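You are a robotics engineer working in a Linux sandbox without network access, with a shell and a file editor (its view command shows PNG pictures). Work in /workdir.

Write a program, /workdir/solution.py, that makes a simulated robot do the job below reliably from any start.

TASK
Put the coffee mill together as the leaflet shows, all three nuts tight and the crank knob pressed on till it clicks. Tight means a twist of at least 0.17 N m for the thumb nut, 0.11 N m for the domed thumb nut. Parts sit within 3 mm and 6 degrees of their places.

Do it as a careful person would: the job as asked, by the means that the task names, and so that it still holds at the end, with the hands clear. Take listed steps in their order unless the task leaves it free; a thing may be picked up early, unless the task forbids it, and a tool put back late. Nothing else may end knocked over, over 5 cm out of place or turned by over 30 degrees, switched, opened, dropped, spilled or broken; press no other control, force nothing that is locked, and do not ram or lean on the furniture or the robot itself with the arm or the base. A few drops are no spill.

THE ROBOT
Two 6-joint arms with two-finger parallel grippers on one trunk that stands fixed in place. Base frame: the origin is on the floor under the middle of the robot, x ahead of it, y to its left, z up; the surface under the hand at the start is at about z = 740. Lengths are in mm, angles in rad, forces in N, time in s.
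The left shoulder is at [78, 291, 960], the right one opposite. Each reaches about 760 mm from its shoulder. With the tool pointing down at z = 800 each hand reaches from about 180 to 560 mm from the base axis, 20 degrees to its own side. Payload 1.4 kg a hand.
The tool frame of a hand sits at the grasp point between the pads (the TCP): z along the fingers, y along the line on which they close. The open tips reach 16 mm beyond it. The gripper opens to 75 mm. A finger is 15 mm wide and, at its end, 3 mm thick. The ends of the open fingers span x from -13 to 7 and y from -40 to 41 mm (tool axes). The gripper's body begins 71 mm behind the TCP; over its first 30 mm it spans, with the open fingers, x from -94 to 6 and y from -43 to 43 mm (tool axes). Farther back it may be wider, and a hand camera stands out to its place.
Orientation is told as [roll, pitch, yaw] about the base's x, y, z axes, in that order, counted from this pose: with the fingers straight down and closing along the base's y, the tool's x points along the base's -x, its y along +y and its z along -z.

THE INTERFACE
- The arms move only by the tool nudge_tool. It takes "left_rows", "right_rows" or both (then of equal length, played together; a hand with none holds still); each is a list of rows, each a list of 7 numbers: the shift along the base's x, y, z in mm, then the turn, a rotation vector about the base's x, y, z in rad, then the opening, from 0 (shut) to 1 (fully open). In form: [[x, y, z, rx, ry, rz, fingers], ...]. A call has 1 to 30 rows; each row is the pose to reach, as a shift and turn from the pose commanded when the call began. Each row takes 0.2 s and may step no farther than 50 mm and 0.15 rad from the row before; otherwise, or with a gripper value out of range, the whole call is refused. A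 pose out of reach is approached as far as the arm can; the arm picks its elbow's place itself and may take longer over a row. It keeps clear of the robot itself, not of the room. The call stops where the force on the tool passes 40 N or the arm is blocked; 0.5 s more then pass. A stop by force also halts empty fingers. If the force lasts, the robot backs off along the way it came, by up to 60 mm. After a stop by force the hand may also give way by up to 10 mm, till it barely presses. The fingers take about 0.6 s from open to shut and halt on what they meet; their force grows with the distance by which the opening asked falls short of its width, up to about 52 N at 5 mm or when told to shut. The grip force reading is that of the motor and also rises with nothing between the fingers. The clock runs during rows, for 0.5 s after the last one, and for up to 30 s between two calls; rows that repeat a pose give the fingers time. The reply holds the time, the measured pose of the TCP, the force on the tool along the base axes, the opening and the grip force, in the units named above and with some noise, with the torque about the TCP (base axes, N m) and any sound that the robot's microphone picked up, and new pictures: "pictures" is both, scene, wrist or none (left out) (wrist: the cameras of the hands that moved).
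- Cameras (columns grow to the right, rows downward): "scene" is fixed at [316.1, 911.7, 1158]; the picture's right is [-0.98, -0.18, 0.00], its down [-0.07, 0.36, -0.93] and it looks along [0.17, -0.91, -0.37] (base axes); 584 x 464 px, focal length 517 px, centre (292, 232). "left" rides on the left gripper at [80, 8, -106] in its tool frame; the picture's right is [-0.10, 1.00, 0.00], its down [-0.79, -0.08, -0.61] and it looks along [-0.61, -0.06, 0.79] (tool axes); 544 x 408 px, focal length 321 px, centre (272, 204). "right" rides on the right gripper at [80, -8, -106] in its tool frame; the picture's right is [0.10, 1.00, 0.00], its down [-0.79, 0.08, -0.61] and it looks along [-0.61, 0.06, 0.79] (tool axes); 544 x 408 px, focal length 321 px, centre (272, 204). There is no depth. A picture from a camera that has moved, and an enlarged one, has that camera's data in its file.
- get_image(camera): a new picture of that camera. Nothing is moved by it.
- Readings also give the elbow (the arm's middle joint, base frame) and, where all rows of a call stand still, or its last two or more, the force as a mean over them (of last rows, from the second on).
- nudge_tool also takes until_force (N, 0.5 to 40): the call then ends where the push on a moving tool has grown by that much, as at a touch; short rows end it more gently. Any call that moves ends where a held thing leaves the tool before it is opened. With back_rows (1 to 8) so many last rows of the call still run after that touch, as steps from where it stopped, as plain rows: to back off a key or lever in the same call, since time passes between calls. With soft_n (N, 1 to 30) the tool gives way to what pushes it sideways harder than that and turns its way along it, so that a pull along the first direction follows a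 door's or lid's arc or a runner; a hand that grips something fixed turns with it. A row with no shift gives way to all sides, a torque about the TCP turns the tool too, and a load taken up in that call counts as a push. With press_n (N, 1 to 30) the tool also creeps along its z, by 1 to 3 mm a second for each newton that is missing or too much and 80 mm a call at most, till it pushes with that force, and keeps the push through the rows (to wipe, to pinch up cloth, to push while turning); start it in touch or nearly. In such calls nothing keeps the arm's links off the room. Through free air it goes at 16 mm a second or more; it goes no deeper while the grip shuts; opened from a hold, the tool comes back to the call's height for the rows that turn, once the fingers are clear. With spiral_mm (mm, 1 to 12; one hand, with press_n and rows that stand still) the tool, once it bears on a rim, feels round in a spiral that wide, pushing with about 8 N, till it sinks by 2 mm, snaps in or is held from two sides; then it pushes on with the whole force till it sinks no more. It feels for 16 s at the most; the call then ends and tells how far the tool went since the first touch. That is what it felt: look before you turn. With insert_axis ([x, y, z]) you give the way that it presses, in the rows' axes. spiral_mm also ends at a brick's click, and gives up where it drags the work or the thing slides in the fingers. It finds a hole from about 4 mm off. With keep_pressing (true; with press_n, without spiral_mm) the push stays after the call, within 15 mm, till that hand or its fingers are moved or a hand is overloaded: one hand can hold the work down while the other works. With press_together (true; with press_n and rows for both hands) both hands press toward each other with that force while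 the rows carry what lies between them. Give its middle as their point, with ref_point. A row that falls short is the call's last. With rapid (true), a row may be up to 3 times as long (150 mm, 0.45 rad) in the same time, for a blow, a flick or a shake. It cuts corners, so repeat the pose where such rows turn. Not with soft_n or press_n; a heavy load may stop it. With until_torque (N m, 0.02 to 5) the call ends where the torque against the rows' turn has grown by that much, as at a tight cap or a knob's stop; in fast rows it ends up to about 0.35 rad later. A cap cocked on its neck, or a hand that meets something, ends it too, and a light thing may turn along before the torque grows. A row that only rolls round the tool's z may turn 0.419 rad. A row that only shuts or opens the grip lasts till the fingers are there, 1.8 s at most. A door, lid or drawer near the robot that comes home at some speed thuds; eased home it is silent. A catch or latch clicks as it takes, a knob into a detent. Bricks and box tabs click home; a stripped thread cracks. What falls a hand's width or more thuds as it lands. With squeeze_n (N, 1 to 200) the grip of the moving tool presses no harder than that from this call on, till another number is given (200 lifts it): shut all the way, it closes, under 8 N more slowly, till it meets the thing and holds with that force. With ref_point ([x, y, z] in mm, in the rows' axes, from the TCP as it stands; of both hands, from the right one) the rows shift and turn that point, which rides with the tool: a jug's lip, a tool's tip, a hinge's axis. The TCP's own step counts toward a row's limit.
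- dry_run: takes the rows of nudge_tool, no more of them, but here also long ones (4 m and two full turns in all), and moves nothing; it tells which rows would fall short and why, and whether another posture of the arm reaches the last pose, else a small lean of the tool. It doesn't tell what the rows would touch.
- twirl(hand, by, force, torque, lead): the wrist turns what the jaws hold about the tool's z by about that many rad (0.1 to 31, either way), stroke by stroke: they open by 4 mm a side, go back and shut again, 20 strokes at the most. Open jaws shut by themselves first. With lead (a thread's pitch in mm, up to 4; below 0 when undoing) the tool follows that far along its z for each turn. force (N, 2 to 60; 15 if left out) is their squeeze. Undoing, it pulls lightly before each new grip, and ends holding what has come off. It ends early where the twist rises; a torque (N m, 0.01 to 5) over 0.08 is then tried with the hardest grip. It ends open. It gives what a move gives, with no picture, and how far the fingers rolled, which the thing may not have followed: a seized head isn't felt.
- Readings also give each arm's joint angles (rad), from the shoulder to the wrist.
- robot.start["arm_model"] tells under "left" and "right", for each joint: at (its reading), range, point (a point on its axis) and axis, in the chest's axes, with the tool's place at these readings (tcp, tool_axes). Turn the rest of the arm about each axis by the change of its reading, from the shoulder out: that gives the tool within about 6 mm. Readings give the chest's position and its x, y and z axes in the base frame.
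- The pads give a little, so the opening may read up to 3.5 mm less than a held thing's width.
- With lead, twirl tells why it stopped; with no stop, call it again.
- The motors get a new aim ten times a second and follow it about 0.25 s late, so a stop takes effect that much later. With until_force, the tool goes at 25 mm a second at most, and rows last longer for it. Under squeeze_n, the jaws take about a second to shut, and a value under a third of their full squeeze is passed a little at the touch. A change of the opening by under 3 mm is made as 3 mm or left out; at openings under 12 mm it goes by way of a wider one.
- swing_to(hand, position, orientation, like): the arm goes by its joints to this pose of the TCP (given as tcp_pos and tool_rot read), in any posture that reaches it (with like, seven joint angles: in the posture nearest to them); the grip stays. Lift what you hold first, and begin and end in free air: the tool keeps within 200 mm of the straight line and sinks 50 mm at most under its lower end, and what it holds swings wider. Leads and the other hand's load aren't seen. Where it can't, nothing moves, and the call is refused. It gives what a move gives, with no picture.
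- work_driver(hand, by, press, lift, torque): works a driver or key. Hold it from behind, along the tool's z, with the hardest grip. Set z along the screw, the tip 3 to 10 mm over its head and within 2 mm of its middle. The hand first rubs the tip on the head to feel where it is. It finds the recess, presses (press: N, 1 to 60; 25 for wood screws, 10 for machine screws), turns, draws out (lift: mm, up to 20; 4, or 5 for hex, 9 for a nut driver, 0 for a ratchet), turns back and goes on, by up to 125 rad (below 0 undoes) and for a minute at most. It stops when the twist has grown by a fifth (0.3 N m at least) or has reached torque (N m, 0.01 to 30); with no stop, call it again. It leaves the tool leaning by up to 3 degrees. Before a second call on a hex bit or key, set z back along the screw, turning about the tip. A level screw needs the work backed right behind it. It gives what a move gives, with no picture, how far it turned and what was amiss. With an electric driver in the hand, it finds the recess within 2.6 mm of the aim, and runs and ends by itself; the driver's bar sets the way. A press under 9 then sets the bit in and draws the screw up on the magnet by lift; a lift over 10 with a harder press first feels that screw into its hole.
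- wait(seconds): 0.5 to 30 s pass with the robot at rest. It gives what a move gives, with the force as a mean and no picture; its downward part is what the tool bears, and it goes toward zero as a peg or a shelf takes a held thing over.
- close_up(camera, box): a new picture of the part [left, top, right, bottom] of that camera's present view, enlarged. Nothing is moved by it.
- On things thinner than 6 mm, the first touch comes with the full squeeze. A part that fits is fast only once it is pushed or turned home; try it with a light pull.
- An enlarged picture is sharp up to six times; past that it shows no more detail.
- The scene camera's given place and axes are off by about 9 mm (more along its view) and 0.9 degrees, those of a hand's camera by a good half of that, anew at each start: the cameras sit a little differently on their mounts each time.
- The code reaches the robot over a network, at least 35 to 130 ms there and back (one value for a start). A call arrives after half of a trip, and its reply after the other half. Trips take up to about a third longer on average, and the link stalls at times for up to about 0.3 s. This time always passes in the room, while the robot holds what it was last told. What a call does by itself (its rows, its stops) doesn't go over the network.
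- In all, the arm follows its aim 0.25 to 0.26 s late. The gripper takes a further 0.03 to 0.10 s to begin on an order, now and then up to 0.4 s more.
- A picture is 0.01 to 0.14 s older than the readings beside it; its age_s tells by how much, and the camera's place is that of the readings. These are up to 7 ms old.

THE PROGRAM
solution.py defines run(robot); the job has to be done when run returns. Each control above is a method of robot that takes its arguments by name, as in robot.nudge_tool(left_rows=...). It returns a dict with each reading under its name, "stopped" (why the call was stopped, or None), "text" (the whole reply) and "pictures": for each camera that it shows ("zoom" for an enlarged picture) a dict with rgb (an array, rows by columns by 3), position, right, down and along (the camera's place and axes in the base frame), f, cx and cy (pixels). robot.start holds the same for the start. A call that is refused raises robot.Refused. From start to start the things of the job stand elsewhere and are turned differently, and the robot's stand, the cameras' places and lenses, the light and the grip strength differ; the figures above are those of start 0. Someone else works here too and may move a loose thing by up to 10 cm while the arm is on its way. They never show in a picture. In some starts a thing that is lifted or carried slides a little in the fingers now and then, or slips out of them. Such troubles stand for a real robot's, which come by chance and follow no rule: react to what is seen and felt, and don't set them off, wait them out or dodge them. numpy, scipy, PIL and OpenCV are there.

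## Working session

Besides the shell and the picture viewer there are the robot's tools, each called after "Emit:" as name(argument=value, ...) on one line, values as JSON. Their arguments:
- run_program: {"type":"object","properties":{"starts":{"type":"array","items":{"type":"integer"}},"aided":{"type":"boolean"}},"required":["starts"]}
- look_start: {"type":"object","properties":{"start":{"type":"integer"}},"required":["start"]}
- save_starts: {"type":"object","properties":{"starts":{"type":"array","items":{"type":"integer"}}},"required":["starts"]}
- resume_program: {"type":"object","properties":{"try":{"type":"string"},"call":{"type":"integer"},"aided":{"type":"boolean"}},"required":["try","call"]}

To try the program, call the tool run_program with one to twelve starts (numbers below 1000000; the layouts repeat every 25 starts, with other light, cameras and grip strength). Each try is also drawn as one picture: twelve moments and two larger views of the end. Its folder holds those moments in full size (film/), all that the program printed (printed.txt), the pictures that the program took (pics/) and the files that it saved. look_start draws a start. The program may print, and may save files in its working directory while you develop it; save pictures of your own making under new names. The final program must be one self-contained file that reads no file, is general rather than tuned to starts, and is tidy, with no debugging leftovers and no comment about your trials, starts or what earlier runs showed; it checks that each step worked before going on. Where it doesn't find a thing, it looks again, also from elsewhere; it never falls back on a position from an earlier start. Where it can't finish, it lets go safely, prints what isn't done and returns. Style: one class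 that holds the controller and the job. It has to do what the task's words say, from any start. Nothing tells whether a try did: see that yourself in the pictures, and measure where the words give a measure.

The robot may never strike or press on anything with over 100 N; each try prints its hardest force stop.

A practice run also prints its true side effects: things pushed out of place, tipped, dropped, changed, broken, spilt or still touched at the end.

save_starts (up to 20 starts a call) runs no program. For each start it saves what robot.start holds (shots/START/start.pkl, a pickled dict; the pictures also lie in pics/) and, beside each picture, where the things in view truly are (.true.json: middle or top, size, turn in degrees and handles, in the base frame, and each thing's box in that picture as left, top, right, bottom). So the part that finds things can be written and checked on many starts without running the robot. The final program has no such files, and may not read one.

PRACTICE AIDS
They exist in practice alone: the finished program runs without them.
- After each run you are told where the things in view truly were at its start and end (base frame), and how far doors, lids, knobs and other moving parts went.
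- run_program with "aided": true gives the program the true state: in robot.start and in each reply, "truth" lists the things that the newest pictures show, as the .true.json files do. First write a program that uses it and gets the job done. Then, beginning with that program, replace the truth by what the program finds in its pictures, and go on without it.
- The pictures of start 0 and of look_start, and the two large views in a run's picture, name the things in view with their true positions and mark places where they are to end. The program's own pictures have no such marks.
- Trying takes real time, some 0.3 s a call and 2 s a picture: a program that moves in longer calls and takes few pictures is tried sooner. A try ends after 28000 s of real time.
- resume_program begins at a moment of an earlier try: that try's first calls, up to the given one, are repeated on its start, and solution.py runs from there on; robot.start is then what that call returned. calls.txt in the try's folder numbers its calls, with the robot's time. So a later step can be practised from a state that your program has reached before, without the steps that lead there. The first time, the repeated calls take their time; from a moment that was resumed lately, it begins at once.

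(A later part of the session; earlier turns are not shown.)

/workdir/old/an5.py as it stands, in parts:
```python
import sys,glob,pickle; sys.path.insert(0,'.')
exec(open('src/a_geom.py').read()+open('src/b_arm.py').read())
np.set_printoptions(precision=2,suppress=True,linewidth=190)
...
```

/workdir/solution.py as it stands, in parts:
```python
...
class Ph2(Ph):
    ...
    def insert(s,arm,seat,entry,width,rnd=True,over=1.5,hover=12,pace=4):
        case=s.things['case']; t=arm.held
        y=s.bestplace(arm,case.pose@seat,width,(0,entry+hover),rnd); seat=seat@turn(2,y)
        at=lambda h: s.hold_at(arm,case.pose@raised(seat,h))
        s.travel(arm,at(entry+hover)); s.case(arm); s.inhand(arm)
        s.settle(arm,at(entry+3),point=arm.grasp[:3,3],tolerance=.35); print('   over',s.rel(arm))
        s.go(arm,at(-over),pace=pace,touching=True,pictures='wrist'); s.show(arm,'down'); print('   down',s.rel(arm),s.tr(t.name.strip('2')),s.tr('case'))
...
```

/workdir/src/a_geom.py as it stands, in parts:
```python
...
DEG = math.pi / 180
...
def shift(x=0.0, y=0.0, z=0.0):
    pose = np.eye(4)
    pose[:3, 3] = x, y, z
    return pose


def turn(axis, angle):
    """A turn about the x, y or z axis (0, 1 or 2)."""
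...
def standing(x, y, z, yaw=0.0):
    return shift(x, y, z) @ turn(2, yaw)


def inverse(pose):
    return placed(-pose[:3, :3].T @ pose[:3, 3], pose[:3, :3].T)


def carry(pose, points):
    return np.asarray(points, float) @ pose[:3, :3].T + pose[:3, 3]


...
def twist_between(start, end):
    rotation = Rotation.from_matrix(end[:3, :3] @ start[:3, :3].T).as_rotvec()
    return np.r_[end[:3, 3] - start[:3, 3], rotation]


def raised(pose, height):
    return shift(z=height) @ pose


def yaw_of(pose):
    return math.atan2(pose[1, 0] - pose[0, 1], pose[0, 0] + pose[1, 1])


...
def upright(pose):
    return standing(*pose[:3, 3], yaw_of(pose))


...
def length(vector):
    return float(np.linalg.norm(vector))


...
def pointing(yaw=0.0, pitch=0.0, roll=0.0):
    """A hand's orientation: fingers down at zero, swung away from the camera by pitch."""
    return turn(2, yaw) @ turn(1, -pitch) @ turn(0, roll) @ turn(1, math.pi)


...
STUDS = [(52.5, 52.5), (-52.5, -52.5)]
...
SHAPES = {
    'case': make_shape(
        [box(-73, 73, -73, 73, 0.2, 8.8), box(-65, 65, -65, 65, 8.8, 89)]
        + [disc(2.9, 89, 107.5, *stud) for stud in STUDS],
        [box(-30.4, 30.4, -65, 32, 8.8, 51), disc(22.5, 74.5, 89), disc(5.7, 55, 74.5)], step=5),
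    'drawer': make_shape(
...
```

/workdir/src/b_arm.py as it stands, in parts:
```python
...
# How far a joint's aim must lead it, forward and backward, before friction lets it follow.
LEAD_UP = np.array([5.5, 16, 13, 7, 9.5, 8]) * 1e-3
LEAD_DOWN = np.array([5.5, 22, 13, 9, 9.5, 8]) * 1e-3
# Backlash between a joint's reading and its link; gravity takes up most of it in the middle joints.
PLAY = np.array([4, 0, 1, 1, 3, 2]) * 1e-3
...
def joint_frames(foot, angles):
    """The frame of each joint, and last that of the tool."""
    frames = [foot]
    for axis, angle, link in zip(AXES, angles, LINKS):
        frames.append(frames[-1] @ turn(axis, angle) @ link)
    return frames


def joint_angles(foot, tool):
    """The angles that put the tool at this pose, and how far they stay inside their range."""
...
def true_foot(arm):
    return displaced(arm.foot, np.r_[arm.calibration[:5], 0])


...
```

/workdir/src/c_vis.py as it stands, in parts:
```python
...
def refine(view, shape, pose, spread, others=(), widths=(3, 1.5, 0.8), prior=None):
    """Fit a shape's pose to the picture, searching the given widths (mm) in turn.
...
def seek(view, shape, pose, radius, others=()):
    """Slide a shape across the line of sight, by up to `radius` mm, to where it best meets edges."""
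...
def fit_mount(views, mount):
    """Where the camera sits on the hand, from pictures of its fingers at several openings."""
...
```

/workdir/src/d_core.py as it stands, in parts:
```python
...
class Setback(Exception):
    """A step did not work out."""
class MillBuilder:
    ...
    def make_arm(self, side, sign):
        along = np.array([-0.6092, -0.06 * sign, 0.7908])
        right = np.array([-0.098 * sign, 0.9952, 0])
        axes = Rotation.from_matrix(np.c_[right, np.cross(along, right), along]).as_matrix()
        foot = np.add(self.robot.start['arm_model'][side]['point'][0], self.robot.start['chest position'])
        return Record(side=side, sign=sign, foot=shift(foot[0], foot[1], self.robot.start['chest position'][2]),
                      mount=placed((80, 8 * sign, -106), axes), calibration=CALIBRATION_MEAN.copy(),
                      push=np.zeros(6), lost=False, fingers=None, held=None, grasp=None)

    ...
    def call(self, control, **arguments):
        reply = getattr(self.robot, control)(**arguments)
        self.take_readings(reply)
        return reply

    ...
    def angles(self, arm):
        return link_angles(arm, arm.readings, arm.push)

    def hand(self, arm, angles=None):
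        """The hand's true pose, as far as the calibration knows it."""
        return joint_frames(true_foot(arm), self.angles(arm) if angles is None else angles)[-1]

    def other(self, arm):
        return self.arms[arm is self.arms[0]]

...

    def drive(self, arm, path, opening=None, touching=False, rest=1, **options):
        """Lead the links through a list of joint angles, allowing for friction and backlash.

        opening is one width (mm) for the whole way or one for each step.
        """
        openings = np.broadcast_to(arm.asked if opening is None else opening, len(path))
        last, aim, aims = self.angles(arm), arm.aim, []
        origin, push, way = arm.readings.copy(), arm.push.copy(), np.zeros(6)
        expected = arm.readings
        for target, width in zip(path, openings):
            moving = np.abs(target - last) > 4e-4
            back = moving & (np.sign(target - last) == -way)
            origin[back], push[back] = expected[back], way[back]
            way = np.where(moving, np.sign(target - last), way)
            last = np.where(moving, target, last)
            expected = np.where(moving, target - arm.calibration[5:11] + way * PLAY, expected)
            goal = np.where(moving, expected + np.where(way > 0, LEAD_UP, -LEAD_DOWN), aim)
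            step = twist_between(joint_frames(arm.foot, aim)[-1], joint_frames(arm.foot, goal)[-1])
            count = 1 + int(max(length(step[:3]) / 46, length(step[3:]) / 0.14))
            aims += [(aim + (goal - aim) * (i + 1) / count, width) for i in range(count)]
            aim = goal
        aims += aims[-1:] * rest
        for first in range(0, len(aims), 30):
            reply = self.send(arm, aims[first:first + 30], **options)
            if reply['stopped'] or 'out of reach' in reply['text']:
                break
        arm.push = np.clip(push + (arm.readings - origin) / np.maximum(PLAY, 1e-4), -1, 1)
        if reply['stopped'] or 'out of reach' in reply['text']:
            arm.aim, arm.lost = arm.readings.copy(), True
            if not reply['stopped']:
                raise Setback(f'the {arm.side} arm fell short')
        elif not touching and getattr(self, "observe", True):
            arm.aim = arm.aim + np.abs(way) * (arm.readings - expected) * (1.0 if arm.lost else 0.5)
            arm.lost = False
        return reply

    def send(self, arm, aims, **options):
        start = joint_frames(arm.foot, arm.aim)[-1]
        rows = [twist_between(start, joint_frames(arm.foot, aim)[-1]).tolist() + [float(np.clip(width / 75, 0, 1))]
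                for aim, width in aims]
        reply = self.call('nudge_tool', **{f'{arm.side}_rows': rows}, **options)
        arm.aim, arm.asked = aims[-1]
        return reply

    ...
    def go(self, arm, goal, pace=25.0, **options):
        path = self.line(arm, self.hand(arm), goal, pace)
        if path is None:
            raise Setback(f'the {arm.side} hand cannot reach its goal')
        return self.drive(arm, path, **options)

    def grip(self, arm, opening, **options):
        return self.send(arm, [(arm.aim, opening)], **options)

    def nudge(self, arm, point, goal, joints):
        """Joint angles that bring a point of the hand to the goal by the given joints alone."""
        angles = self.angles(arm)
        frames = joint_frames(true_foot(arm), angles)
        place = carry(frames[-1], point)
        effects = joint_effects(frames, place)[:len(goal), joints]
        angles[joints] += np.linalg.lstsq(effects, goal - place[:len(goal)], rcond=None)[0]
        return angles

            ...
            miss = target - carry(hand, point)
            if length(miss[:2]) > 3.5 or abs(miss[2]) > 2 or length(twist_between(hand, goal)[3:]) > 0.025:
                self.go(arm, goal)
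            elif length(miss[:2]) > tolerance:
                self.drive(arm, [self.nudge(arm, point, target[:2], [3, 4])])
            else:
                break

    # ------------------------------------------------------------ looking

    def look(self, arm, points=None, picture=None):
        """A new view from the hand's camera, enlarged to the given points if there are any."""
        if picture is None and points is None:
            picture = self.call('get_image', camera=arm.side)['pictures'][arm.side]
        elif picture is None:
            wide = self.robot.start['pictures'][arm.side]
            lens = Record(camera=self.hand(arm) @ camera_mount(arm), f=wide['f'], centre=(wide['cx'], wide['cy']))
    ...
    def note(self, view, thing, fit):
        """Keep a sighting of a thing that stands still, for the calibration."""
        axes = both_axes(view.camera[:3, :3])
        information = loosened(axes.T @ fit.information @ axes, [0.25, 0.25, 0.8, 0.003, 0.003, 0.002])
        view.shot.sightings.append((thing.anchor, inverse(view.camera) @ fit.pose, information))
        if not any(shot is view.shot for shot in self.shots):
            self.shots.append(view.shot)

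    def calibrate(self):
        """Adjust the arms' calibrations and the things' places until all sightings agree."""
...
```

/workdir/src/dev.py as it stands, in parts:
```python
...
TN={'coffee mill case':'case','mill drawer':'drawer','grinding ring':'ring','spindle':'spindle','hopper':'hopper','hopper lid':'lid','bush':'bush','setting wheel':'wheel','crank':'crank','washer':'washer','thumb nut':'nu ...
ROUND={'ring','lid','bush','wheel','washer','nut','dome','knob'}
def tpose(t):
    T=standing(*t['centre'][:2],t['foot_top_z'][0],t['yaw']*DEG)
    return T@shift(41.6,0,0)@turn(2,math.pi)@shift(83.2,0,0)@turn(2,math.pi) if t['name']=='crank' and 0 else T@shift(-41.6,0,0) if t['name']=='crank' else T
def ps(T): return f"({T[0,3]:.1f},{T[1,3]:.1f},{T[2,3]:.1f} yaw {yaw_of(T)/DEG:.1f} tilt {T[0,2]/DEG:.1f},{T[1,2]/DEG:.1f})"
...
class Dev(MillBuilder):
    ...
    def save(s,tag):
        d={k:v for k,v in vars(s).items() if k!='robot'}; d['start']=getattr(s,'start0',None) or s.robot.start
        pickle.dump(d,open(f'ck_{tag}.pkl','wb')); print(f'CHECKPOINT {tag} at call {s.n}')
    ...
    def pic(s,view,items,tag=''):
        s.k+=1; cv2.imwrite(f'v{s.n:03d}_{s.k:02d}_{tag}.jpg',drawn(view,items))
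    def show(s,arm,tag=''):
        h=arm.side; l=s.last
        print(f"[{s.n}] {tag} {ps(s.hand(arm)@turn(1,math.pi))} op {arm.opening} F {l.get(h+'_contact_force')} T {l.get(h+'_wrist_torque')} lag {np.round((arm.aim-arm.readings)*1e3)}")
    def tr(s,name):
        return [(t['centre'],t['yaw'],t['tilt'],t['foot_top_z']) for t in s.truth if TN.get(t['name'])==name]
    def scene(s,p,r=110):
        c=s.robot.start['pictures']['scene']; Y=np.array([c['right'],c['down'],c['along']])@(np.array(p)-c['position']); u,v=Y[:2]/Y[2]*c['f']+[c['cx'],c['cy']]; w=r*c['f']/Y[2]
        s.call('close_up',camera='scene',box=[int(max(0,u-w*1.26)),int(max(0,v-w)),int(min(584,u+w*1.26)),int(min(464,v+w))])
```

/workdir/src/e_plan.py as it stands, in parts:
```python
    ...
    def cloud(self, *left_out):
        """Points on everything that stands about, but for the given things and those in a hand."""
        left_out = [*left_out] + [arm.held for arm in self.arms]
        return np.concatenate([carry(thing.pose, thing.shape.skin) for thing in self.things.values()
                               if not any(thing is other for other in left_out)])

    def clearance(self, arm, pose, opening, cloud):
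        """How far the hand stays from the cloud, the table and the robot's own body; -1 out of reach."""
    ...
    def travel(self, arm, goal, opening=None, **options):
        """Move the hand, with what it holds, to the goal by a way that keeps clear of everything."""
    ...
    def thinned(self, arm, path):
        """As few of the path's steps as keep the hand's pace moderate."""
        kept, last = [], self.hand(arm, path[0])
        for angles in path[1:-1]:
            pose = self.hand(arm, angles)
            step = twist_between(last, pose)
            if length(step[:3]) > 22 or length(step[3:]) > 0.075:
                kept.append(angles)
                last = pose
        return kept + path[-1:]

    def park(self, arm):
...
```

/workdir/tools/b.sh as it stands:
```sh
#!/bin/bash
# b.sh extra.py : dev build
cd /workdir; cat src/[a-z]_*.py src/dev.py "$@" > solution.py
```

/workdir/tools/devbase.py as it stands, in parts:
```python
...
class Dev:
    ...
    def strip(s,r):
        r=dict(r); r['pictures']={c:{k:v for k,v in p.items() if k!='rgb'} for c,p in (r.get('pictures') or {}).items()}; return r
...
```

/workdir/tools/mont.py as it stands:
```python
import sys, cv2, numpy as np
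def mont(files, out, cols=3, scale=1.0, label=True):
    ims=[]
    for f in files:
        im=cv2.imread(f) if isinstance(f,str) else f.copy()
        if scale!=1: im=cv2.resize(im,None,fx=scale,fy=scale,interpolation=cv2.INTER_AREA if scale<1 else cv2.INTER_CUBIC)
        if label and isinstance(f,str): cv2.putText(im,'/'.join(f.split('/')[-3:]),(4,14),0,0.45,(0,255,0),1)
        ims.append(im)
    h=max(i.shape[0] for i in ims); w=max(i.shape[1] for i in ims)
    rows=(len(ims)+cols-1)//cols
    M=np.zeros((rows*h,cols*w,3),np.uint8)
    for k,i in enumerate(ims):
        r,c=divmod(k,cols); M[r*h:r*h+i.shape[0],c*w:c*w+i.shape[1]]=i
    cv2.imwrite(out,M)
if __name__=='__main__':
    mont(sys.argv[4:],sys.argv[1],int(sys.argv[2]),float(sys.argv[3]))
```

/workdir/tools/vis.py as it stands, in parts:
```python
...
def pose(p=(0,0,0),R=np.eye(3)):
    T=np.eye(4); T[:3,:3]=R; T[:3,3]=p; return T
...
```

```bash
cd /workdir
python3 - <<'E'
p='src/d_core.py'; s=open(p).read()
s=s.replace("push=np.zeros(6), lost=False,","push=np.zeros(6), doubt=np.full(6, 0.002 ** 2),")
a=s.index("    def drive("); b=s.index("    def send(")
s=s[:a]+'''    def drive(self, arm, path, opening=None, touching=False, rest=1, **options):
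        """Lead the links through a list of joint angles, allowing for friction and backlash.

        opening is one width (mm) for the whole way or one for each step.
        """
        openings = np.broadcast_to(arm.asked if opening is None else opening, len(path))
        last, aim, aims = self.angles(arm), arm.aim, []
        origin, push, way = arm.readings.copy(), arm.push.copy(), np.zeros(6)
        expected, pace = arm.readings, 0.0
        for target, width in zip(path, openings):
            moving = np.abs(target - last) > 2e-4
            back = moving & (np.sign(target - last) == -way)
            origin[back], push[back] = expected[back], way[back]
            way = np.where(moving, np.sign(target - last), way)
            pace = max(0.6 * pace, np.abs(target - last).max())
            last = np.where(moving, target, last)
            expected = np.where(moving, target - arm.calibration[5:11] + way * PLAY, expected)
            goal = np.where(moving, expected + np.where(way > 0, LEAD_UP, -LEAD_DOWN), aim)
            step = twist_between(joint_frames(arm.foot, aim)[-1], joint_frames(arm.foot, goal)[-1])
            count = 1 + int(max(length(step[:3]) / 46, length(step[3:]) / 0.14))
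            aims += [(aim + (goal - aim) * (i + 1) / count, width) for i in range(count)]
            aim = goal
        aims += aims[-1:] * rest
        for first in range(0, len(aims), 30):
            reply = self.send(arm, aims[first:first + 30], **options)
            if reply['stopped'] or 'out of reach' in reply['text']:
                break
        moved = arm.readings - origin
        arm.push = np.clip(push + moved / np.maximum(PLAY, 1e-4), -1, 1)
        arm.doubt = arm.doubt + 0.0005 ** 2 + (0.004 * min(1, np.abs(moved[1:5]).max())) ** 2
        if reply['stopped'] or 'out of reach' in reply['text']:
            self.lose_aim(arm)
            if not reply['stopped']:
                raise Setback(f'the {arm.side} arm fell short')
        elif not touching:
            gain = (np.abs(moved) > 0.006) * arm.doubt / (arm.doubt + (0.003 + 0.1 * pace) ** 2)
            arm.aim, arm.doubt = arm.aim + gain * (arm.readings - expected), arm.doubt * (1 - gain)
        return reply

    def lose_aim(self, arm):
        """The robot has chosen its own aim, somewhere near the readings."""
        arm.aim, arm.doubt = arm.readings.copy(), np.full(6, 0.015 ** 2)

'''+s[b:]
a=s.index("    def nudge("); b=s.index("    # ------------------------------------------------------------ looking")
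s=s[:a]+s[b:]
open(p,'w').write(s)
p='src/b_arm.py'; s=open(p).read()
s=s.replace("LEAD_UP = np.array([5.5, 16, 13, 7, 9.5, 8])","LEAD_UP = np.array([6, 13, 12.5, 9, 9.3, 6.6])").replace("LEAD_DOWN = np.array([5.5, 22, 13, 9, 9.5, 8])","LEAD_DOWN = np.array([6.3, 21, 14, 10, 6.6, 6])")
open(p,'w').write(s)
p='src/e_plan.py'; s=open(p).read()
s=s.replace("""        return kept + path[-1:]
""","""        last = kept[-1] if kept else path[0]
        return kept + [last + (path[-1] - last) * share for share in (0.55, 0.85, 1)]
""")
open(p,'w').write(s)
E
cat > exp/ph.py <<'E'
def pinch(x,y,tip,yaw,pitch=0.0):
    back=np.interp(pitch/DEG,[0,10,30,45],[7,7,2.5,0])
    return standing(x,y,tip,yaw)@shift(-back)@pointing(0,pitch)@shift(-8,0,-15.5)
def rimpinch(az,flip,pitch):
    return turn(2,az)@shift(0,33.3,30)@turn(0,-20.5*DEG)@pinch(0,0,0,flip,pitch)
GR=dict(ring=(44,14),spindle=(10,85),nut=(22,13),lid=(22,11.5),bush=(18,2.5),wheel=(36,2),crank=(22,2.5),washer=(20,-2),dome=(24,3),knob=(31,14),hopper=(4,0))
class Ph(Dev):
    def others(s,t): return [(o.shape,o.pose) for o in s.things.values() if o is not t and length(o.pose[:3,3]-t.pose[:3,3])<260]
    def locate(s,arm,t,radius=10,spread=(6,6,1.5,.01,.01,.05),margin=12,pts=None):
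        sh=t.shape
        if pts is None: pts=carry(t.pose,list(itertools.product(*zip(sh.low-margin,sh.high+margin))))
        v=s.look(arm,pts)
        if arm.held: arm.held.pose=s.part(arm)
        oth=s.others(t)
        T=seek(v,sh,t.pose,radius,oth); f=refine(v,sh,T,spread,oth,prior=t.pose)
        print(f'[{s.n}] locate',t.name,ps(f.pose),'moved',f.pose[:3,3]-t.pose[:3,3],round(f.support,2),f.count); s.pic(v,[(sh,f.pose)],t.name); t.pose=f.pose; return v
    def case(s,arm):
        c=s.things['case']; T0=c.pose; s.locate(arm,c,spread=(6,6,3,.02,.02,.03)); M=c.pose@inverse(T0)
        for t in s.things.values():
            if getattr(t,'fitted',0): t.pose=M@t.pose
    def inhand(s,arm,v=None):
        t=arm.held; sh=t.shape; hand=s.hand(arm); T=hand@arm.grasp
        v=v or s.look(arm,carry(T,list(itertools.product(*zip(sh.low-5,sh.high+5))))); hand=v.tool
        T=seek(v,sh,hand@arm.grasp,5); f=refine(v,sh,T,[4,4,2,.06,.06,.06 if not t.anchor.round else 1e-3],prior=hand@arm.grasp)
        g=inverse(hand)@f.pose; print(f'[{s.n}] inhand',t.name,twist_between(arm.grasp,g)*[1,1,1,57,57,57],'origin',g[:3,3],round(f.support,2),f.count); s.pic(v,[(sh,f.pose)],'held'); arm.grasp=g; t.pose=f.pose
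    def pick(s,arm,t,G,width,squeeze=200,lift=40,extra=16,**k):
        op=min(75,width+extra); rnd=t.anchor.round; y0=yaw_of(t.pose)
        s.travel(arm,raised(t.pose@G,45),opening=op); s.locate(arm,t,**k)
        t.pose=standing(*t.pose[:3,3],y0) if rnd else upright(t.pose)
        s.go(arm,raised(t.pose@G,20),pace=8); s.go(arm,t.pose@G,pace=4); print('   at grasp',twist_between(t.pose@G,s.hand(arm))*[1,1,1,57,57,57])
        s.grip(arm,0,squeeze_n=squeeze); s.show(arm,'gripped')
        arm.held=t; arm.grasp=inverse(s.hand(arm))@t.pose
        if lift: s.go(arm,raised(s.hand(arm),lift),pace=8); s.inhand(arm)
    def hold_at(s,arm,P): return P@inverse(arm.grasp)
    def part(s,arm): return s.hand(arm)@arm.grasp
    def rel(s,arm): return ps(inverse(s.things['case'].pose)@s.part(arm))
    def release(s,arm,op,up=30):
        arm.held.pose=s.part(arm); arm.held.fitted=True; s.grip(arm,op); arm.held=None
        if up: s.go(arm,raised(s.hand(arm),up),pace=8,pictures='wrist')
    def score(s,arm,H,width,cl,hs):
        room=min(joint_angles(true_foot(arm),raised(H,h))[1] for h in hs)
        if room<.05: return -99
        c=min(s.clearance(arm,raised(H,h),width,cl) for h in hs)
        return (min(c,8) if c>0 else -50)+20*min(room,.3)-abs(joint_angles(true_foot(arm),H)[0][5])
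    def plan(s,t,seat,entry,turns=None,arms=None,pitches=(13,0,25,35)):
        kind=t.name.strip('2'); width,tip=GR[kind]; cl=s.cloud(t); out=[]; P=s.things['case'].pose@seat
        for arm in arms or s.arms:
            for p in pitches:
                if kind=='hopper': Gs=[rimpinch(a*DEG,f,p*DEG) for a in range(0,360,30) for f in(0,math.pi)]
                else: Gs=[pinch(0,0,tip,y*DEG,p*DEG) for y in (range(0,360,15) if kind not in('washer','crank') else (0,180) if kind=='crank' else (90,270))]
                A=[s.score(arm,t.pose@G,min(75,width+16),cl,(0,45)) for G in Gs]
                if turns is None:
                    G=Gs[int(np.argmax(A))]; B=[(s.score(arm,P@turn(2,y*DEG)@G,width+8,cl,(0,entry+12)),y) for y in range(0,360,15)]
                    out.append((min(max(A),max(B)[0])-abs(p-13)*.1,arm.side,p,max(B)[1],G))
                else:
                    out+=[(min(a,s.score(arm,P@turn(2,y*DEG)@G,width+8,cl,(0,entry+12)))-abs(p-13)*.1,arm.side,p,y,G) for a,G in zip(A,Gs) if a>-20 for y in turns]
        b=max(out,key=lambda o:o[0]); print('plan',t.name,b[:4]); return s.arms[b[1]=='right'],b[4],seat@turn(2,b[3]*DEG)
    def insert(s,arm,seat,entry,over=1.5,hover=12,probe=8,name=None):
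        case=s.things['case']; t=arm.held
        at=lambda h,d=(0,0): s.hold_at(arm,shift(*d)@case.pose@raised(seat,h))
        s.travel(arm,at(entry+hover))
        for d in [(0,0),(0,0),(1.3,0),(-.7,1.1),(-.7,-1.1),(-1.3,0),(.7,-1.1),(.7,1.1)]:
            s.case(arm); s.inhand(arm)
            s.go(arm,at(entry+2.5,d),pace=3); print('   over',s.rel(arm))
            s.go(arm,at(max(-over,entry-probe),d),pace=2,touching=True); s.show(arm,'down'); print('   down',s.rel(arm))
            h=(inverse(case.pose@seat)@s.part(arm))[2,3]
            if h<entry-3.5 or entry<4: break
            s.go(arm,at(entry+hover),pace=5)
        if entry-probe>-over: s.go(arm,at(-over),pace=4,touching=True,pictures='wrist'); s.show(arm,'down')
        print('   seated',s.rel(arm),s.tr(t.name.strip('2')),s.tr('case'))
    def fit(s,name,seat,entry,turns=None,lift=40,**k):
        t=s.things[name]; arm,G,seat=s.plan(t,seat,entry,turns,**k); w=GR[name.strip('2')][0]
        s.pick(arm,t,G,w,lift=lift); s.insert(arm,seat,entry); return arm
    def begin(s,robot,arms):
        for t in robot.start['truth']:
            n=TN.get(t['name'])
            if n:
                key=n if n not in s.things else n+'2'
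                if n in s.things and length(s.things[n].pose[:2,3]-t['centre'][:2])<5: continue
                s.things[key]=Record(name=key,shape=SHAPES[n],pose=tpose(t),anchor=Record(pose=tpose(t),round=n in ROUND))
        case=s.things['case']; c=case.pose[:3,3]
        def sight(arm,view,first):
            corr=np.eye(4)
            for t in sorted(s.things.values(),key=lambda t:t.name!='case'):
                T=corr@t.anchor.pose; oth=[(o.shape,corr@o.anchor.pose) for o in s.things.values() if o is not t]
                if t is case:
                    T=seek(view,t.shape,T,45 if first else 20,oth); f=refine(view,t.shape,T,[20,20,20,.08,.08,.08],oth,(9,6,4,2,1.5)); corr=f.pose@inverse(t.anchor.pose)
                else:
                    T=seek(view,t.shape,T,6,oth); f=refine(view,t.shape,T,[5,5,3,.02,.02,.05],oth,(2,1.5))
                if f.support>.6 and f.count>25 and t.name!='spindle': s.note(view,t,f)
            s.calibrate()
        for arm in s.arms:
            view=s.look(arm,picture=robot.start['pictures'][arm.side]); arm.fingers=fit_mount([view],arm.mount); arm.calibration[11:]=arm.fingers.twist
        for arm in arms:
            o=s.other(arm); s.go(o,shift(230,o.sign*430,980)@pointing(.5*o.sign,5*DEG))
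            for i,(yaw,pitch,dz,back) in enumerate([(0,5,0,110),(-50,5,-20,100),(-85,8,-10,60),(45,10,-30,80),(-20,25,-20,130)]):
                yaw*=arm.sign*DEG; p=c[:2]-back*np.array([math.cos(yaw),math.sin(yaw)])
                try: r=s.go(arm,shift(*p,985+dz)@pointing(yaw,pitch*DEG),pace=35,pictures='wrist',rest=2)
                except Setback as e: print(e); continue
                sight(arm,s.look(arm,picture=r['pictures'][arm.side]),i<2)
        M=case.anchor.pose@inverse(case.pose)
        for t in s.things.values(): t.pose=t.anchor.pose if t.name!='spindle' else M@t.pose
def G(x,y,z,yaw,pitch=0,roll=0): return shift(x,y,z)@pointing(yaw*DEG,pitch*DEG,roll*DEG)
E
cat > exp/p6.py <<'E'
def run(robot):
    s=Ph(robot); L,R=s.arms; T=s.things; s.begin(robot,[L]); case=T['case']; s.save('cal')
    a=s.fit('ring',shift(z=74.5),14.5,arms=[L]); s.release(a,54); print(s.tr('ring')); s.save('ring')
    a=s.fit('spindle',shift(z=57.5),17,turns=(0,90,180,270),arms=[L]); s.release(a,24,60); print(s.tr('spindle')); s.locate(a,T['spindle'],spread=(3,3,2,.05,.05,.2)); s.save('spindle')
    a=s.fit('hopper',shift(z=89),18.5,turns=(0,180),arms=[L],pitches=(0,13,25)); s.release(a,14); print(s.tr('hopper')); s.save('hopper')
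E
sed -i "s/        s.travel(arm,at(entry+hover))/        top=dict(spindle=45,hopper=104).get(t.name,entry+hover); s.travel(arm,at(top+3))\n        if top>entry+hover: s.case(arm); s.inhand(arm); s.go(arm,at(entry+hover),pace=8)/" exp/ph.py
tools/b.sh exp/ph.py exp/p6.py
```

```text
(no output)
```

Emit:
run_program(starts=[15], aided=true)

```text
start 15: the program crashed; ended at 85 s after 47 calls; force stops 0; side effects: none; picture: runs/021_start15/film.png
truly, at the start (base frame, mm): coffee mill case middle [403.0, 215.0, 794.0], turned -95.0 degrees; mill drawer middle [371.0, 45.0, 763.0], turned 80.0 degrees; grinding ring middle [530.0, 189.0, 752.0], turned 108.0 degrees; spindle middle [540.0, -4.0, 813.0], turned -69.0 degrees; hopper middle [543.0, 479.0, 760.0], turned -166.0 degrees; hopper lid middle [304.0, 375.0, 751.0], turned -161.0 degrees; bush middle [563.0, 85.0, 745.0], turned 85.0 degrees; setting wheel middle [254.0, 221.0, 744.0], turned -103.0 degrees; crank middle [233.0, 494.0, 750.0], turned 94.0 degrees; washer middle [492.0, -23.0, 774.0], turned -69.0 degrees; thumb nut middle [572.0, 265.0, 752.0], turned 134.0 degrees; thumb nut middle [287.0, 130.0, 752.0], turned 139.0 degrees; domed thumb nut middle [227.0, 63.0, 751.0], turned -16.0 degrees; crank knob middle [478.0, 75.0, 757.0], turned -169.0 degrees; bamboo peg middle [315.0, -105.0, 790.0], turned -90.0 degrees; bamboo peg middle [315.0, -149.0, 790.0], turned -90.0 degrees
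truly, at the end (base frame, mm): coffee mill case middle [403.0, 215.0, 794.0], turned -95.0 degrees; mill drawer middle [371.0, 45.0, 763.0], turned 80.0 degrees; grinding ring middle [403.0, 215.0, 830.0], turned -154.0 degrees; spindle middle [402.0, 215.0, 865.0], turned -102.0 degrees; hopper middle [549.0, 478.0, 760.0], turned -166.0 degrees; hopper lid middle [304.0, 375.0, 751.0], turned -161.0 degrees; bush middle [563.0, 85.0, 745.0], turned 85.0 degrees; crank middle [233.0, 494.0, 750.0], turned 94.0 degrees; washer middle [490.0, -21.0, 774.0], turned -66.0 degrees; thumb nut middle [572.0, 265.0, 752.0], turned 134.0 degrees; thumb nut middle [287.0, 130.0, 752.0], turned 139.0 degrees; domed thumb nut middle [227.0, 63.0, 751.0], turned -16.0 degrees; crank knob middle [478.0, 75.0, 757.0], turned -169.0 degrees; bamboo rail middle [265.0, -355.0, 751.0], turned -90.0 degrees; bamboo rail middle [323.0, -355.0, 751.0], turned -90.0 degrees; drainer base middle [475.0, -355.0, 753.0], turned -90.0 degrees
6] 0.73 246
[30] locate case (395.0,217.2,740.4 yaw -94.0 tilt -0.3,-0.2) moved [ 0.89  0.17 -1.5 ] 0.85 111
[31] inhand spindle [-0.22 -0.06  1.52 -1.6   0.22 -2.36] origin [59.38 -0.9  89.88] 0.63 246
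[33] locate case (393.9,217.4,741.0 yaw -93.8 tilt -0.3,-0.2) moved [-1.01  0.21  0.58] 0.95 135
[34] inhand spindle [-0.03 -0.24 -1.66 -0.21 -1.28 -0.87] origin [59.35 -1.15 88.22] 0.72 250
   over (2.1,-0.6,75.8 yaw -0.0 tilt -0.5,0.1)
[36] down (392.4,215.8,913.6 yaw -56.2 tilt -18.6,26.4) op 9.0 F [-0.1, 1.3, 2.8] T [-0.09, 0.04, 0.04] lag [ -6.  11.  13. -12.  17.  -4.]
   down (1.9,-0.6,66.3 yaw -0.3 tilt -0.3,0.1)
[37] down (392.7,216.0,906.3 yaw -56.2 tilt -18.6,26.3) op 9.0 F [0.8, -0.9, 6.5] T [0.05, 0.22, -0.06] lag [  8.  14.  24. -25.  15.   7.]
   seated (1.6,-0.4,58.9 yaw -0.2 tilt -0.3,0.2) [([402.0, 214.0, 865.0], -102.0, 2, [800.0, 931.0])] [([403.0, 215.0, 794.0], -95.0, 0, [740.0, 848.0])]
[([402.0, 215.0, 865.0], -102.0, 0, [800.0, 930.0])]
[40] locate spindle (393.4,216.3,802.0 yaw -98.3 tilt 0.1,0.5) moved [0.19 0.62 2.1 ] 0.79 221
CHECKPOINT spindle at call 40
plan hopper (np.float64(13.154595414336173), 'left', 13, 180)
[42] locate hopper (532.9,480.6,741.6 yaw -165.8 tilt -0.9,0.2) moved [-0.48 -1.76  1.62] 0.62 558
   at grasp [ 2.11  0.08 11.93  0.16 -0.05  0.02]
[45] gripped (499.9,491.2,794.3 yaw 76.5 tilt -23.2,-7.4) op 0.0 F [0.8, -0.3, 4.4] T [0.01, 0.12, 0.03] lag [ 7. 14. 21. -2. -3. -7.]
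[47] inhand hopper [ 2.53  4.61  2.3  -0.21 -1.49 -0.73] origin [18.03 -8.45 61.94] 0.25 580
Traceback (most recent call last):
  File "solution.py", line 1015, in run
    a=s.fit('hopper',shift(z=89),18.5,turns=(0,180),arms=[L],pitches=(0,13,25)); s.release(a,14); print(s.tr('hopper')); s.save('hopper')
  File "solution.py", line 980, in fit
    s.pick(arm,t,G,w,lift=lift); s.insert(arm,seat,entry); return arm
                                 ~~~~~~~~^^^^^^^^^^^^^^^^
  File "solution.py", line 967, in insert
    top=dict(spindle=45,hopper=104).get(t.name,entry+hover); s.travel(arm,at(top+3))
                                                             ~~~~~~~~^^^^^^^^^^^^^^^
  File "solution.py", line 844, in travel
    raise Setback(f'no clear way for the {arm.side} hand')
<run_path>.Setback: no clear way for the left hand
```

```bash
cd /workdir; cat $(ls -d runs/* | tail -1)/printed.txt | cut -c1-220
```

```text
CHECKPOINT cal at call 6
plan ring (np.float64(6.224448315610744), 'left', 13, 300)
[8] locate ring (522.2,192.5,738.7 yaw 108.8 tilt 0.1,-0.3) moved [-0.48  1.36 -1.31] 0.85 467
   at grasp [-0.23  0.28  2.11 -0.02 -0.27 -0.08]
[11] gripped (521.9,195.0,771.5 yaw -101.2 tilt 2.4,12.8) op 42.8 F [-6.3, -0.2, 4.0] T [0.07, 0.08, -0.02] lag [ 5. 19.  7. -9. -5. 11.]
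[13] inhand ring [ 0.1  -0.77 -0.16 -0.17  0.7   0.04] origin [ 5.24 -0.14 32.35] 0.9 544
[15] locate case (394.1,217.0,741.9 yaw -94.1 tilt -0.2,0.1) moved [-1.18  0.53  1.93] 0.87 188
[16] inhand ring [ 0.24  0.05 -0.26 -0.09 -0.16  0.02] origin [ 5.48 -0.09 32.09] 0.97 550
   over (-0.2,-0.2,91.5 yaw -60.2 tilt 0.1,-0.1)
[18] down (390.2,217.7,854.7 yaw -4.0 tilt -13.6,1.0) op 42.8 F [0.3, -0.1, 1.1] T [0.07, 0.06, -0.03] lag [ 7. 14.  8. -8. -9.  5.]
   down (-0.2,-1.2,80.3 yaw -59.9 tilt 0.1,0.1)
[19] down (389.5,218.1,849.7 yaw -3.9 tilt -13.7,1.1) op 42.8 F [0.0, -0.8, 5.3] T [0.14, 0.12, 0.07] lag [  6.  23.   9. -17.  -7. -11.]
   seated (-0.5,-1.9,75.3 yaw -59.9 tilt 0.0,0.0) [([403.0, 215.0, 830.0], -154.0, 0, [818.0, 842.0])] [([403.0, 215.0, 794.0], -95.0, 0, [740.0, 848.0])]
[([403.0, 215.0, 830.0], -154.0, 0, [818.0, 842.0])]
CHECKPOINT ring at call 21
plan spindle (np.float64(11.160332991632352), 'left', 35, 0)
[23] locate spindle (534.6,-1.6,747.0 yaw -67.7 tilt 0.0,0.1) moved [-1.73 -1.75 -1.02] 0.81 219
   at grasp [ 1.25  0.47  4.44 -0.25 -0.4   0.16]
[26] gripped (532.4,-0.1,853.2 yaw -22.5 tilt -30.9,12.7) op 9.0 F [2.0, -1.2, 3.9] T [0.07, 0.19, -0.01] lag [-6. 19.  8. -2.  4. -6.]
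[28] inhand spindle [-0.23 -0.09  0.58 -1.75 -0.47 -2.93] origin [59.6  -0.85 88.36] 0.73 246
[30] locate case (395.0,217.2,740.4 yaw -94.0 tilt -0.3,-0.2) moved [ 0.89  0.17 -1.5 ] 0.85 111
[31] inhand spindle [-0.22 -0.06  1.52 -1.6   0.22 -2.36] origin [59.38 -0.9  89.88] 0.63 246
[33] locate case (393.9,217.4,741.0 yaw -93.8 tilt -0.3,-0.2) moved [-1.01  0.21  0.58] 0.95 135
[34] inhand spindle [-0.03 -0.24 -1.66 -0.21 -1.28 -0.87] origin [59.35 -1.15 88.22] 0.72 250
   over (2.1,-0.6,75.8 yaw -0.0 tilt -0.5,0.1)
[36] down (392.4,215.8,913.6 yaw -56.2 tilt -18.6,26.4) op 9.0 F [-0.1, 1.3, 2.8] T [-0.09, 0.04, 0.04] lag [ -6.  11.  13. -12.  17.  -4.]
   down (1.9,-0.6,66.3 yaw -0.3 tilt -0.3,0.1)
[37] down (392.7,216.0,906.3 yaw -56.2 tilt -18.6,26.3) op 9.0 F [0.8, -0.9, 6.5] T [0.05, 0.22, -0.06] lag [  8.  14.  24. -25.  15.   7.]
   seated (1.6,-0.4,58.9 yaw -0.2 tilt -0.3,0.2) [([402.0, 214.0, 865.0], -102.0, 2, [800.0, 931.0])] [([403.0, 215.0, 794.0], -95.0, 0, [740.0, 848.0])]
[([402.0, 215.0, 865.0], -102.0, 0, [800.0, 930.0])]
[40] locate spindle (393.4,216.3,802.0 yaw -98.3 tilt 0.1,0.5) moved [0.19 0.62 2.1 ] 0.79 221
CHECKPOINT spindle at call 40
plan hopper (np.float64(13.154595414336173), 'left', 13, 180)
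[42] locate hopper (532.9,480.6,741.6 yaw -165.8 tilt -0.9,0.2) moved [-0.48 -1.76  1.62] 0.62 558
   at grasp [ 2.11  0.08 11.93  0.16 -0.05  0.02]
[45] gripped (499.9,491.2,794.3 yaw 76.5 tilt -23.2,-7.4) op 0.0 F [0.8, -0.3, 4.4] T [0.01, 0.12, 0.03] lag [ 7. 14. 21. -2. -3. -7.]
[47] inhand hopper [ 2.53  4.61  2.3  -0.21 -1.49 -0.73] origin [18.03 -8.45 61.94] 0.25 580
Traceback (most recent call last):
  File "solution.py", line 1015, in run
    a=s.fit('hopper',shift(z=89),18.5,turns=(0,180),arms=[L],pitches=(0,13,25)); s.release(a,14); print(s.tr('hopper')); s.save('hopper')
  File "solution.py", line 980, in fit
    s.pick(arm,t,G,w,lift=lift); s.insert(arm,seat,entry); return arm
                                 ~~~~~~~~^^^^^^^^^^^^^^^^
  File "solution.py", line 967, in insert
    top=dict(spindle=45,hopper=104).get(t.name,entry+hover); s.travel(arm,at(top+3))
                                                             ~~~~~~~~^^^^^^^^^^^^^^^
  File "solution.py", line 844, in travel
    raise Setback(f'no clear way for the {arm.side} hand')
<run_path>.Setback: no clear way for the left hand
```

```bash
cd /workdir && r=runs/021_start15; ls $r $r/film; python3 tools/mont.py viz/m1.png 3 0.8 $r/v042* $r/v047* $r/film/10* $r/v040* $r/v034* $r/v033*
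```

```text
runs/021_start15:
calls.txt
ck_cal.pkl
ck_ring.pkl
ck_spindle.pkl
film
film.png
pics
printed.txt
solution.py
v008_01_ring.jpg
v013_02_held.jpg
v015_03_case.jpg
v016_04_held.jpg
v023_05_spindle.jpg
v028_06_held.jpg
v030_07_case.jpg
v031_08_held.jpg
v033_09_case.jpg
v034_10_held.jpg
v040_11_spindle.jpg
v042_12_hopper.jpg
v047_13_held.jpg

runs/021_start15/film:
00_0s.png
01_6s.png
02_17s.png
03_27s.png
04_32s.png
05_41s.png
06_52s.png
07_59s.png
08_64s.png
09_70s.png
10_85s.png
11_85s.png
```

View /workdir/viz/m1.png

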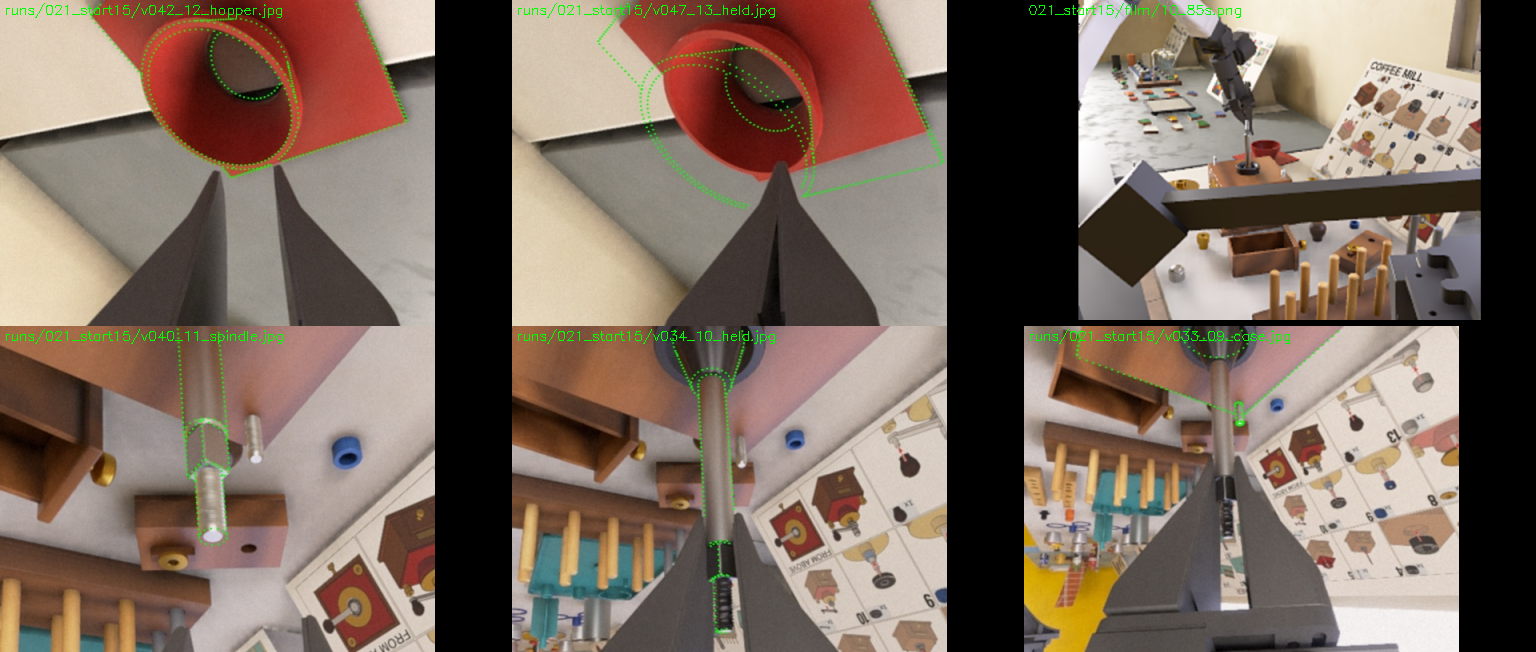

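```bash
cd /workdir && python3 - <<'E'
p='exp/ph.py'; s=open(p).read()
s=s.replace("hopper=(4,0))","hopper=(12,0))")
s=s.replace("s.go(arm,raised(t.pose@G,20),pace=8); s.go(arm,t.pose@G,pace=4)","s.go(arm,t.pose@G@shift(z=-22) if t.name=='hopper' else raised(t.pose@G,20),pace=8); s.go(arm,t.pose@G,pace=4)")
s=s.replace("s.travel(arm,raised(t.pose@G,45),opening=op)","s.travel(arm,t.pose@G@shift(z=-45) if t.name=='hopper' else raised(t.pose@G,45),opening=op)")
open(p,'w').write(s)
E
cat > exp/p6.py <<'E'
def run(robot):
    s=Ph(robot); L,R=s.arms; T=s.things; s.begin(robot,[L]); case=T['case']; s.save('cal')
    a=s.fit('ring',shift(z=78),11,arms=[L]); s.release(a,54); print(s.tr('ring')); s.save('ring')
    a=s.fit('spindle',shift(z=60),17,turns=(0,90,180,270),arms=[L]); s.release(a,24,60); print(s.tr('spindle')); s.locate(a,T['spindle'],spread=(3,3,2,.05,.05,.2)); s.save('spindle')
    a=s.fit('hopper',shift(z=89),18.5,turns=(0,180),arms=[L],pitches=(0,13,25)); s.release(a,14); print(s.tr('hopper')); s.save('hopper')
    nut=min(('nut','nut2'),key=lambda n:T[n].pose[0,3]); stud=min(STUDS,key=lambda p:length(carry(case.pose,(*p,0))[:2]-(60,300)))
    t=T[nut]; a,Gn,seat=s.plan(t,shift(*stud,92.5),15,arms=[L],pitches=(0,)); s.pick(a,t,Gn,22)
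    at=lambda h: s.hold_at(a,case.pose@raised(seat,h))
    s.travel(a,at(30)); s.case(a); s.inhand(a); s.go(a,at(18),pace=3); print(s.rel(a)); s.save('nutover')
    s.go(a,at(7),pace=2,touching=True); s.show(a); print(s.rel(a)); s.inhand(a); s.scene(s.part(a)[:3,3],50); print(s.tr('nut'))
    for k in range(3):
        r=s.call('twirl',hand='left',by=6.3,force=15,lead=1.5,torque=0.2); print(r['text']); s.lose_aim(a); s.call('get_image',camera='left'); print(s.tr('nut'),s.tr('case'))
E
tools/b.sh exp/ph.py exp/p6.py
```

```text
(no output)
```

Emit:
run_program(starts=[15], aided=true)

```text
start 15: the program crashed; ended at 122 s after 83 calls; force stops 0; side effects: cm hopper is still touched; picture: runs/022_start15/film.png
truly, at the start (base frame, mm): coffee mill case middle [403.0, 215.0, 794.0], turned -95.0 degrees; mill drawer middle [371.0, 45.0, 763.0], turned 80.0 degrees; grinding ring middle [530.0, 189.0, 752.0], turned 108.0 degrees; spindle middle [540.0, -4.0, 813.0], turned -69.0 degrees; hopper middle [543.0, 479.0, 760.0], turned -166.0 degrees; hopper lid middle [304.0, 375.0, 751.0], turned -161.0 degrees; bush middle [563.0, 85.0, 745.0], turned 85.0 degrees; setting wheel middle [254.0, 221.0, 744.0], turned -103.0 degrees; crank middle [233.0, 494.0, 750.0], turned 94.0 degrees; washer middle [492.0, -23.0, 774.0], turned -69.0 degrees; thumb nut middle [572.0, 265.0, 752.0], turned 134.0 degrees; thumb nut middle [287.0, 130.0, 752.0], turned 139.0 degrees; domed thumb nut middle [227.0, 63.0, 751.0], turned -16.0 degrees; crank knob middle [478.0, 75.0, 757.0], turned -169.0 degrees; bamboo peg middle [315.0, -105.0, 790.0], turned -90.0 degrees; bamboo peg middle [315.0, -149.0, 790.0], turned -90.0 degrees
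truly, at the end (base frame, mm): coffee mill case middle [403.0, 215.0, 794.0], turned -95.0 degrees; mill drawer middle [371.0, 45.0, 763.0], turned 80.0 degrees; grinding ring middle [403.0, 215.0, 832.0], turned 164.0 degrees; spindle middle [413.0, 189.0, 872.0], turned -88.0 degrees; hopper middle [540.0, 481.0, 793.0], turned -156.0 degrees; hopper lid middle [304.0, 375.0, 751.0], turned -161.0 degrees; bush middle [563.0, 85.0, 745.0], turned 85.0 degrees; crank middle [233.0, 494.0, 750.0], turned 94.0 degrees; washer middle [490.0, -22.0, 774.0], turned -67.0 degrees; thumb nut middle [572.0, 265.0, 752.0], turned 134.0 degrees; thumb nut middle [287.0, 130.0, 752.0], turned 139.0 degrees; domed thumb nut middle [227.0, 63.0, 751.0], turned -16.0 degrees; crank knob middle [478.0, 75.0, 757.0], turned -169.0 degrees; bamboo rail middle [265.0, -355.0, 751.0], turned -90.0 degrees; bamboo rail middle [323.0, -355.0, 751.0], turned -90.0 degrees; drainer base middle [475.0, -355.0, 753.0], turned -90.0 degrees
lt -0.1,-0.3)
[68] locate case (394.2,218.2,741.6 yaw -93.7 tilt -0.3,-0.1) moved [ 0.29  0.36 -0.35] 0.84 103
[69] inhand spindle [ 0.19  0.14  0.41 -0.11  0.2   0.14] origin [68.17 -1.26 85.92] 0.6 280
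   over (0.2,0.7,80.2 yaw -0.1 tilt -0.1,0.1)
[71] down (399.2,211.5,926.5 yaw -55.5 tilt -19.9,26.6) op 9.0 F [1.6, -1.9, 5.7] T [0.16, 0.24, 0.03] lag [  7.  18.  31. -27.  21.  -5.]
   down (0.9,3.1,75.4 yaw -0.2 tilt -0.3,-0.4)
[73] down (401.4,208.5,922.1 yaw -55.7 tilt -20.7,27.1) op 9.0 F [-0.1, 1.0, 8.8] T [0.07, 0.24, -0.01] lag [ -4.  30.  36. -22.  28.   4.]
   seated (4.7,7.7,70.9 yaw -0.3 tilt -0.8,-1.5) [([406.0, 210.0, 882.0], -86.0, 12, [815.0, 949.0])] [([403.0, 215.0, 794.0], -95.0, 0, [740.0, 848.0])]
   [74] nudge_tool None ["left hand out of reach, approached as far as the arm can: row 1 (row 1: the arm can't take that pose from this posture; short by 0.0 mm and 0.07 rad)"]
[([413.0, 189.0, 872.0], -88.0, 38, [810.0, 933.0])]
[76] locate spindle (405.8,214.9,812.3 yaw -87.6 tilt -3.5,0.6) moved [ 4.5   2.07 -0.19] 0.48 214
CHECKPOINT spindle at call 76
plan hopper (np.float64(13.15378599329276), 'left', 13, 180)
[78] locate hopper (532.2,481.1,741.6 yaw -165.8 tilt -0.9,-0.1) moved [-0.72 -2.32  1.56] 0.66 539
   at grasp [-1.61  5.22  3.01  2.19 -0.35  0.79]
[81] gripped (494.7,495.8,791.8 yaw 77.0 tilt -23.1,-9.5) op 4.0 F [-6.2, -2.7, 2.1] T [0.17, 0.21, 0.05] lag [  8.  30. -33.  21. -36.   6.]
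[83] inhand hopper [ 1.53 -4.71  1.26  0.13  0.14 -0.25] origin [ 21.68 -24.37  59.2 ] 0.28 558
Traceback (most recent call last):
  File "solution.py", line 1015, in run
    a=s.fit('hopper',shift(z=89),18.5,turns=(0,180),arms=[L],pitches=(0,13,25)); s.release(a,14); print(s.tr('hopper')); s.save('hopper')
  File "solution.py", line 980, in fit
    s.pick(arm,t,G,w,lift=lift); s.insert(arm,seat,entry); return arm
                                 ~~~~~~~~^^^^^^^^^^^^^^^^
  File "solution.py", line 967, in insert
    top=dict(spindle=45,hopper=104).get(t.name,entry+hover); s.travel(arm,at(top+3))
                                                             ~~~~~~~~^^^^^^^^^^^^^^^
  File "solution.py", line 844, in travel
    raise Setback(f'no clear way for the {arm.side} hand')
<run_path>.Setback: no clear way for the left hand
```

```bash
cd /workdir; sed -n '/CHECKPOINT spindle/,$p' $(ls -d runs/* | tail -1)/printed.txt | grep -v "^right_\|^chest\|elbow" | cut -c1-320
```

```text
CHECKPOINT spindle at call 76
plan hopper (np.float64(13.15378599329276), 'left', 13, 180)
[78] locate hopper (532.2,481.1,741.6 yaw -165.8 tilt -0.9,-0.1) moved [-0.72 -2.32  1.56] 0.66 539
   at grasp [-1.61  5.22  3.01  2.19 -0.35  0.79]
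[81] gripped (494.7,495.8,791.8 yaw 77.0 tilt -23.1,-9.5) op 4.0 F [-6.2, -2.7, 2.1] T [0.17, 0.21, 0.05] lag [  8.  30. -33.  21. -36.   6.]
[83] inhand hopper [ 1.53 -4.71  1.26  0.13  0.14 -0.25] origin [ 21.68 -24.37  59.2 ] 0.28 558
Traceback (most recent call last):
  File "solution.py", line 1015, in run
    a=s.fit('hopper',shift(z=89),18.5,turns=(0,180),arms=[L],pitches=(0,13,25)); s.release(a,14); print(s.tr('hopper')); s.save('hopper')
  File "solution.py", line 980, in fit
    s.pick(arm,t,G,w,lift=lift); s.insert(arm,seat,entry); return arm
                                 ~~~~~~~~^^^^^^^^^^^^^^^^
  File "solution.py", line 967, in insert
    top=dict(spindle=45,hopper=104).get(t.name,entry+hover); s.travel(arm,at(top+3))
                                                             ~~~~~~~~^^^^^^^^^^^^^^^
  File "solution.py", line 844, in travel
    raise Setback(f'no clear way for the {arm.side} hand')
<run_path>.Setback: no clear way for the left hand
```

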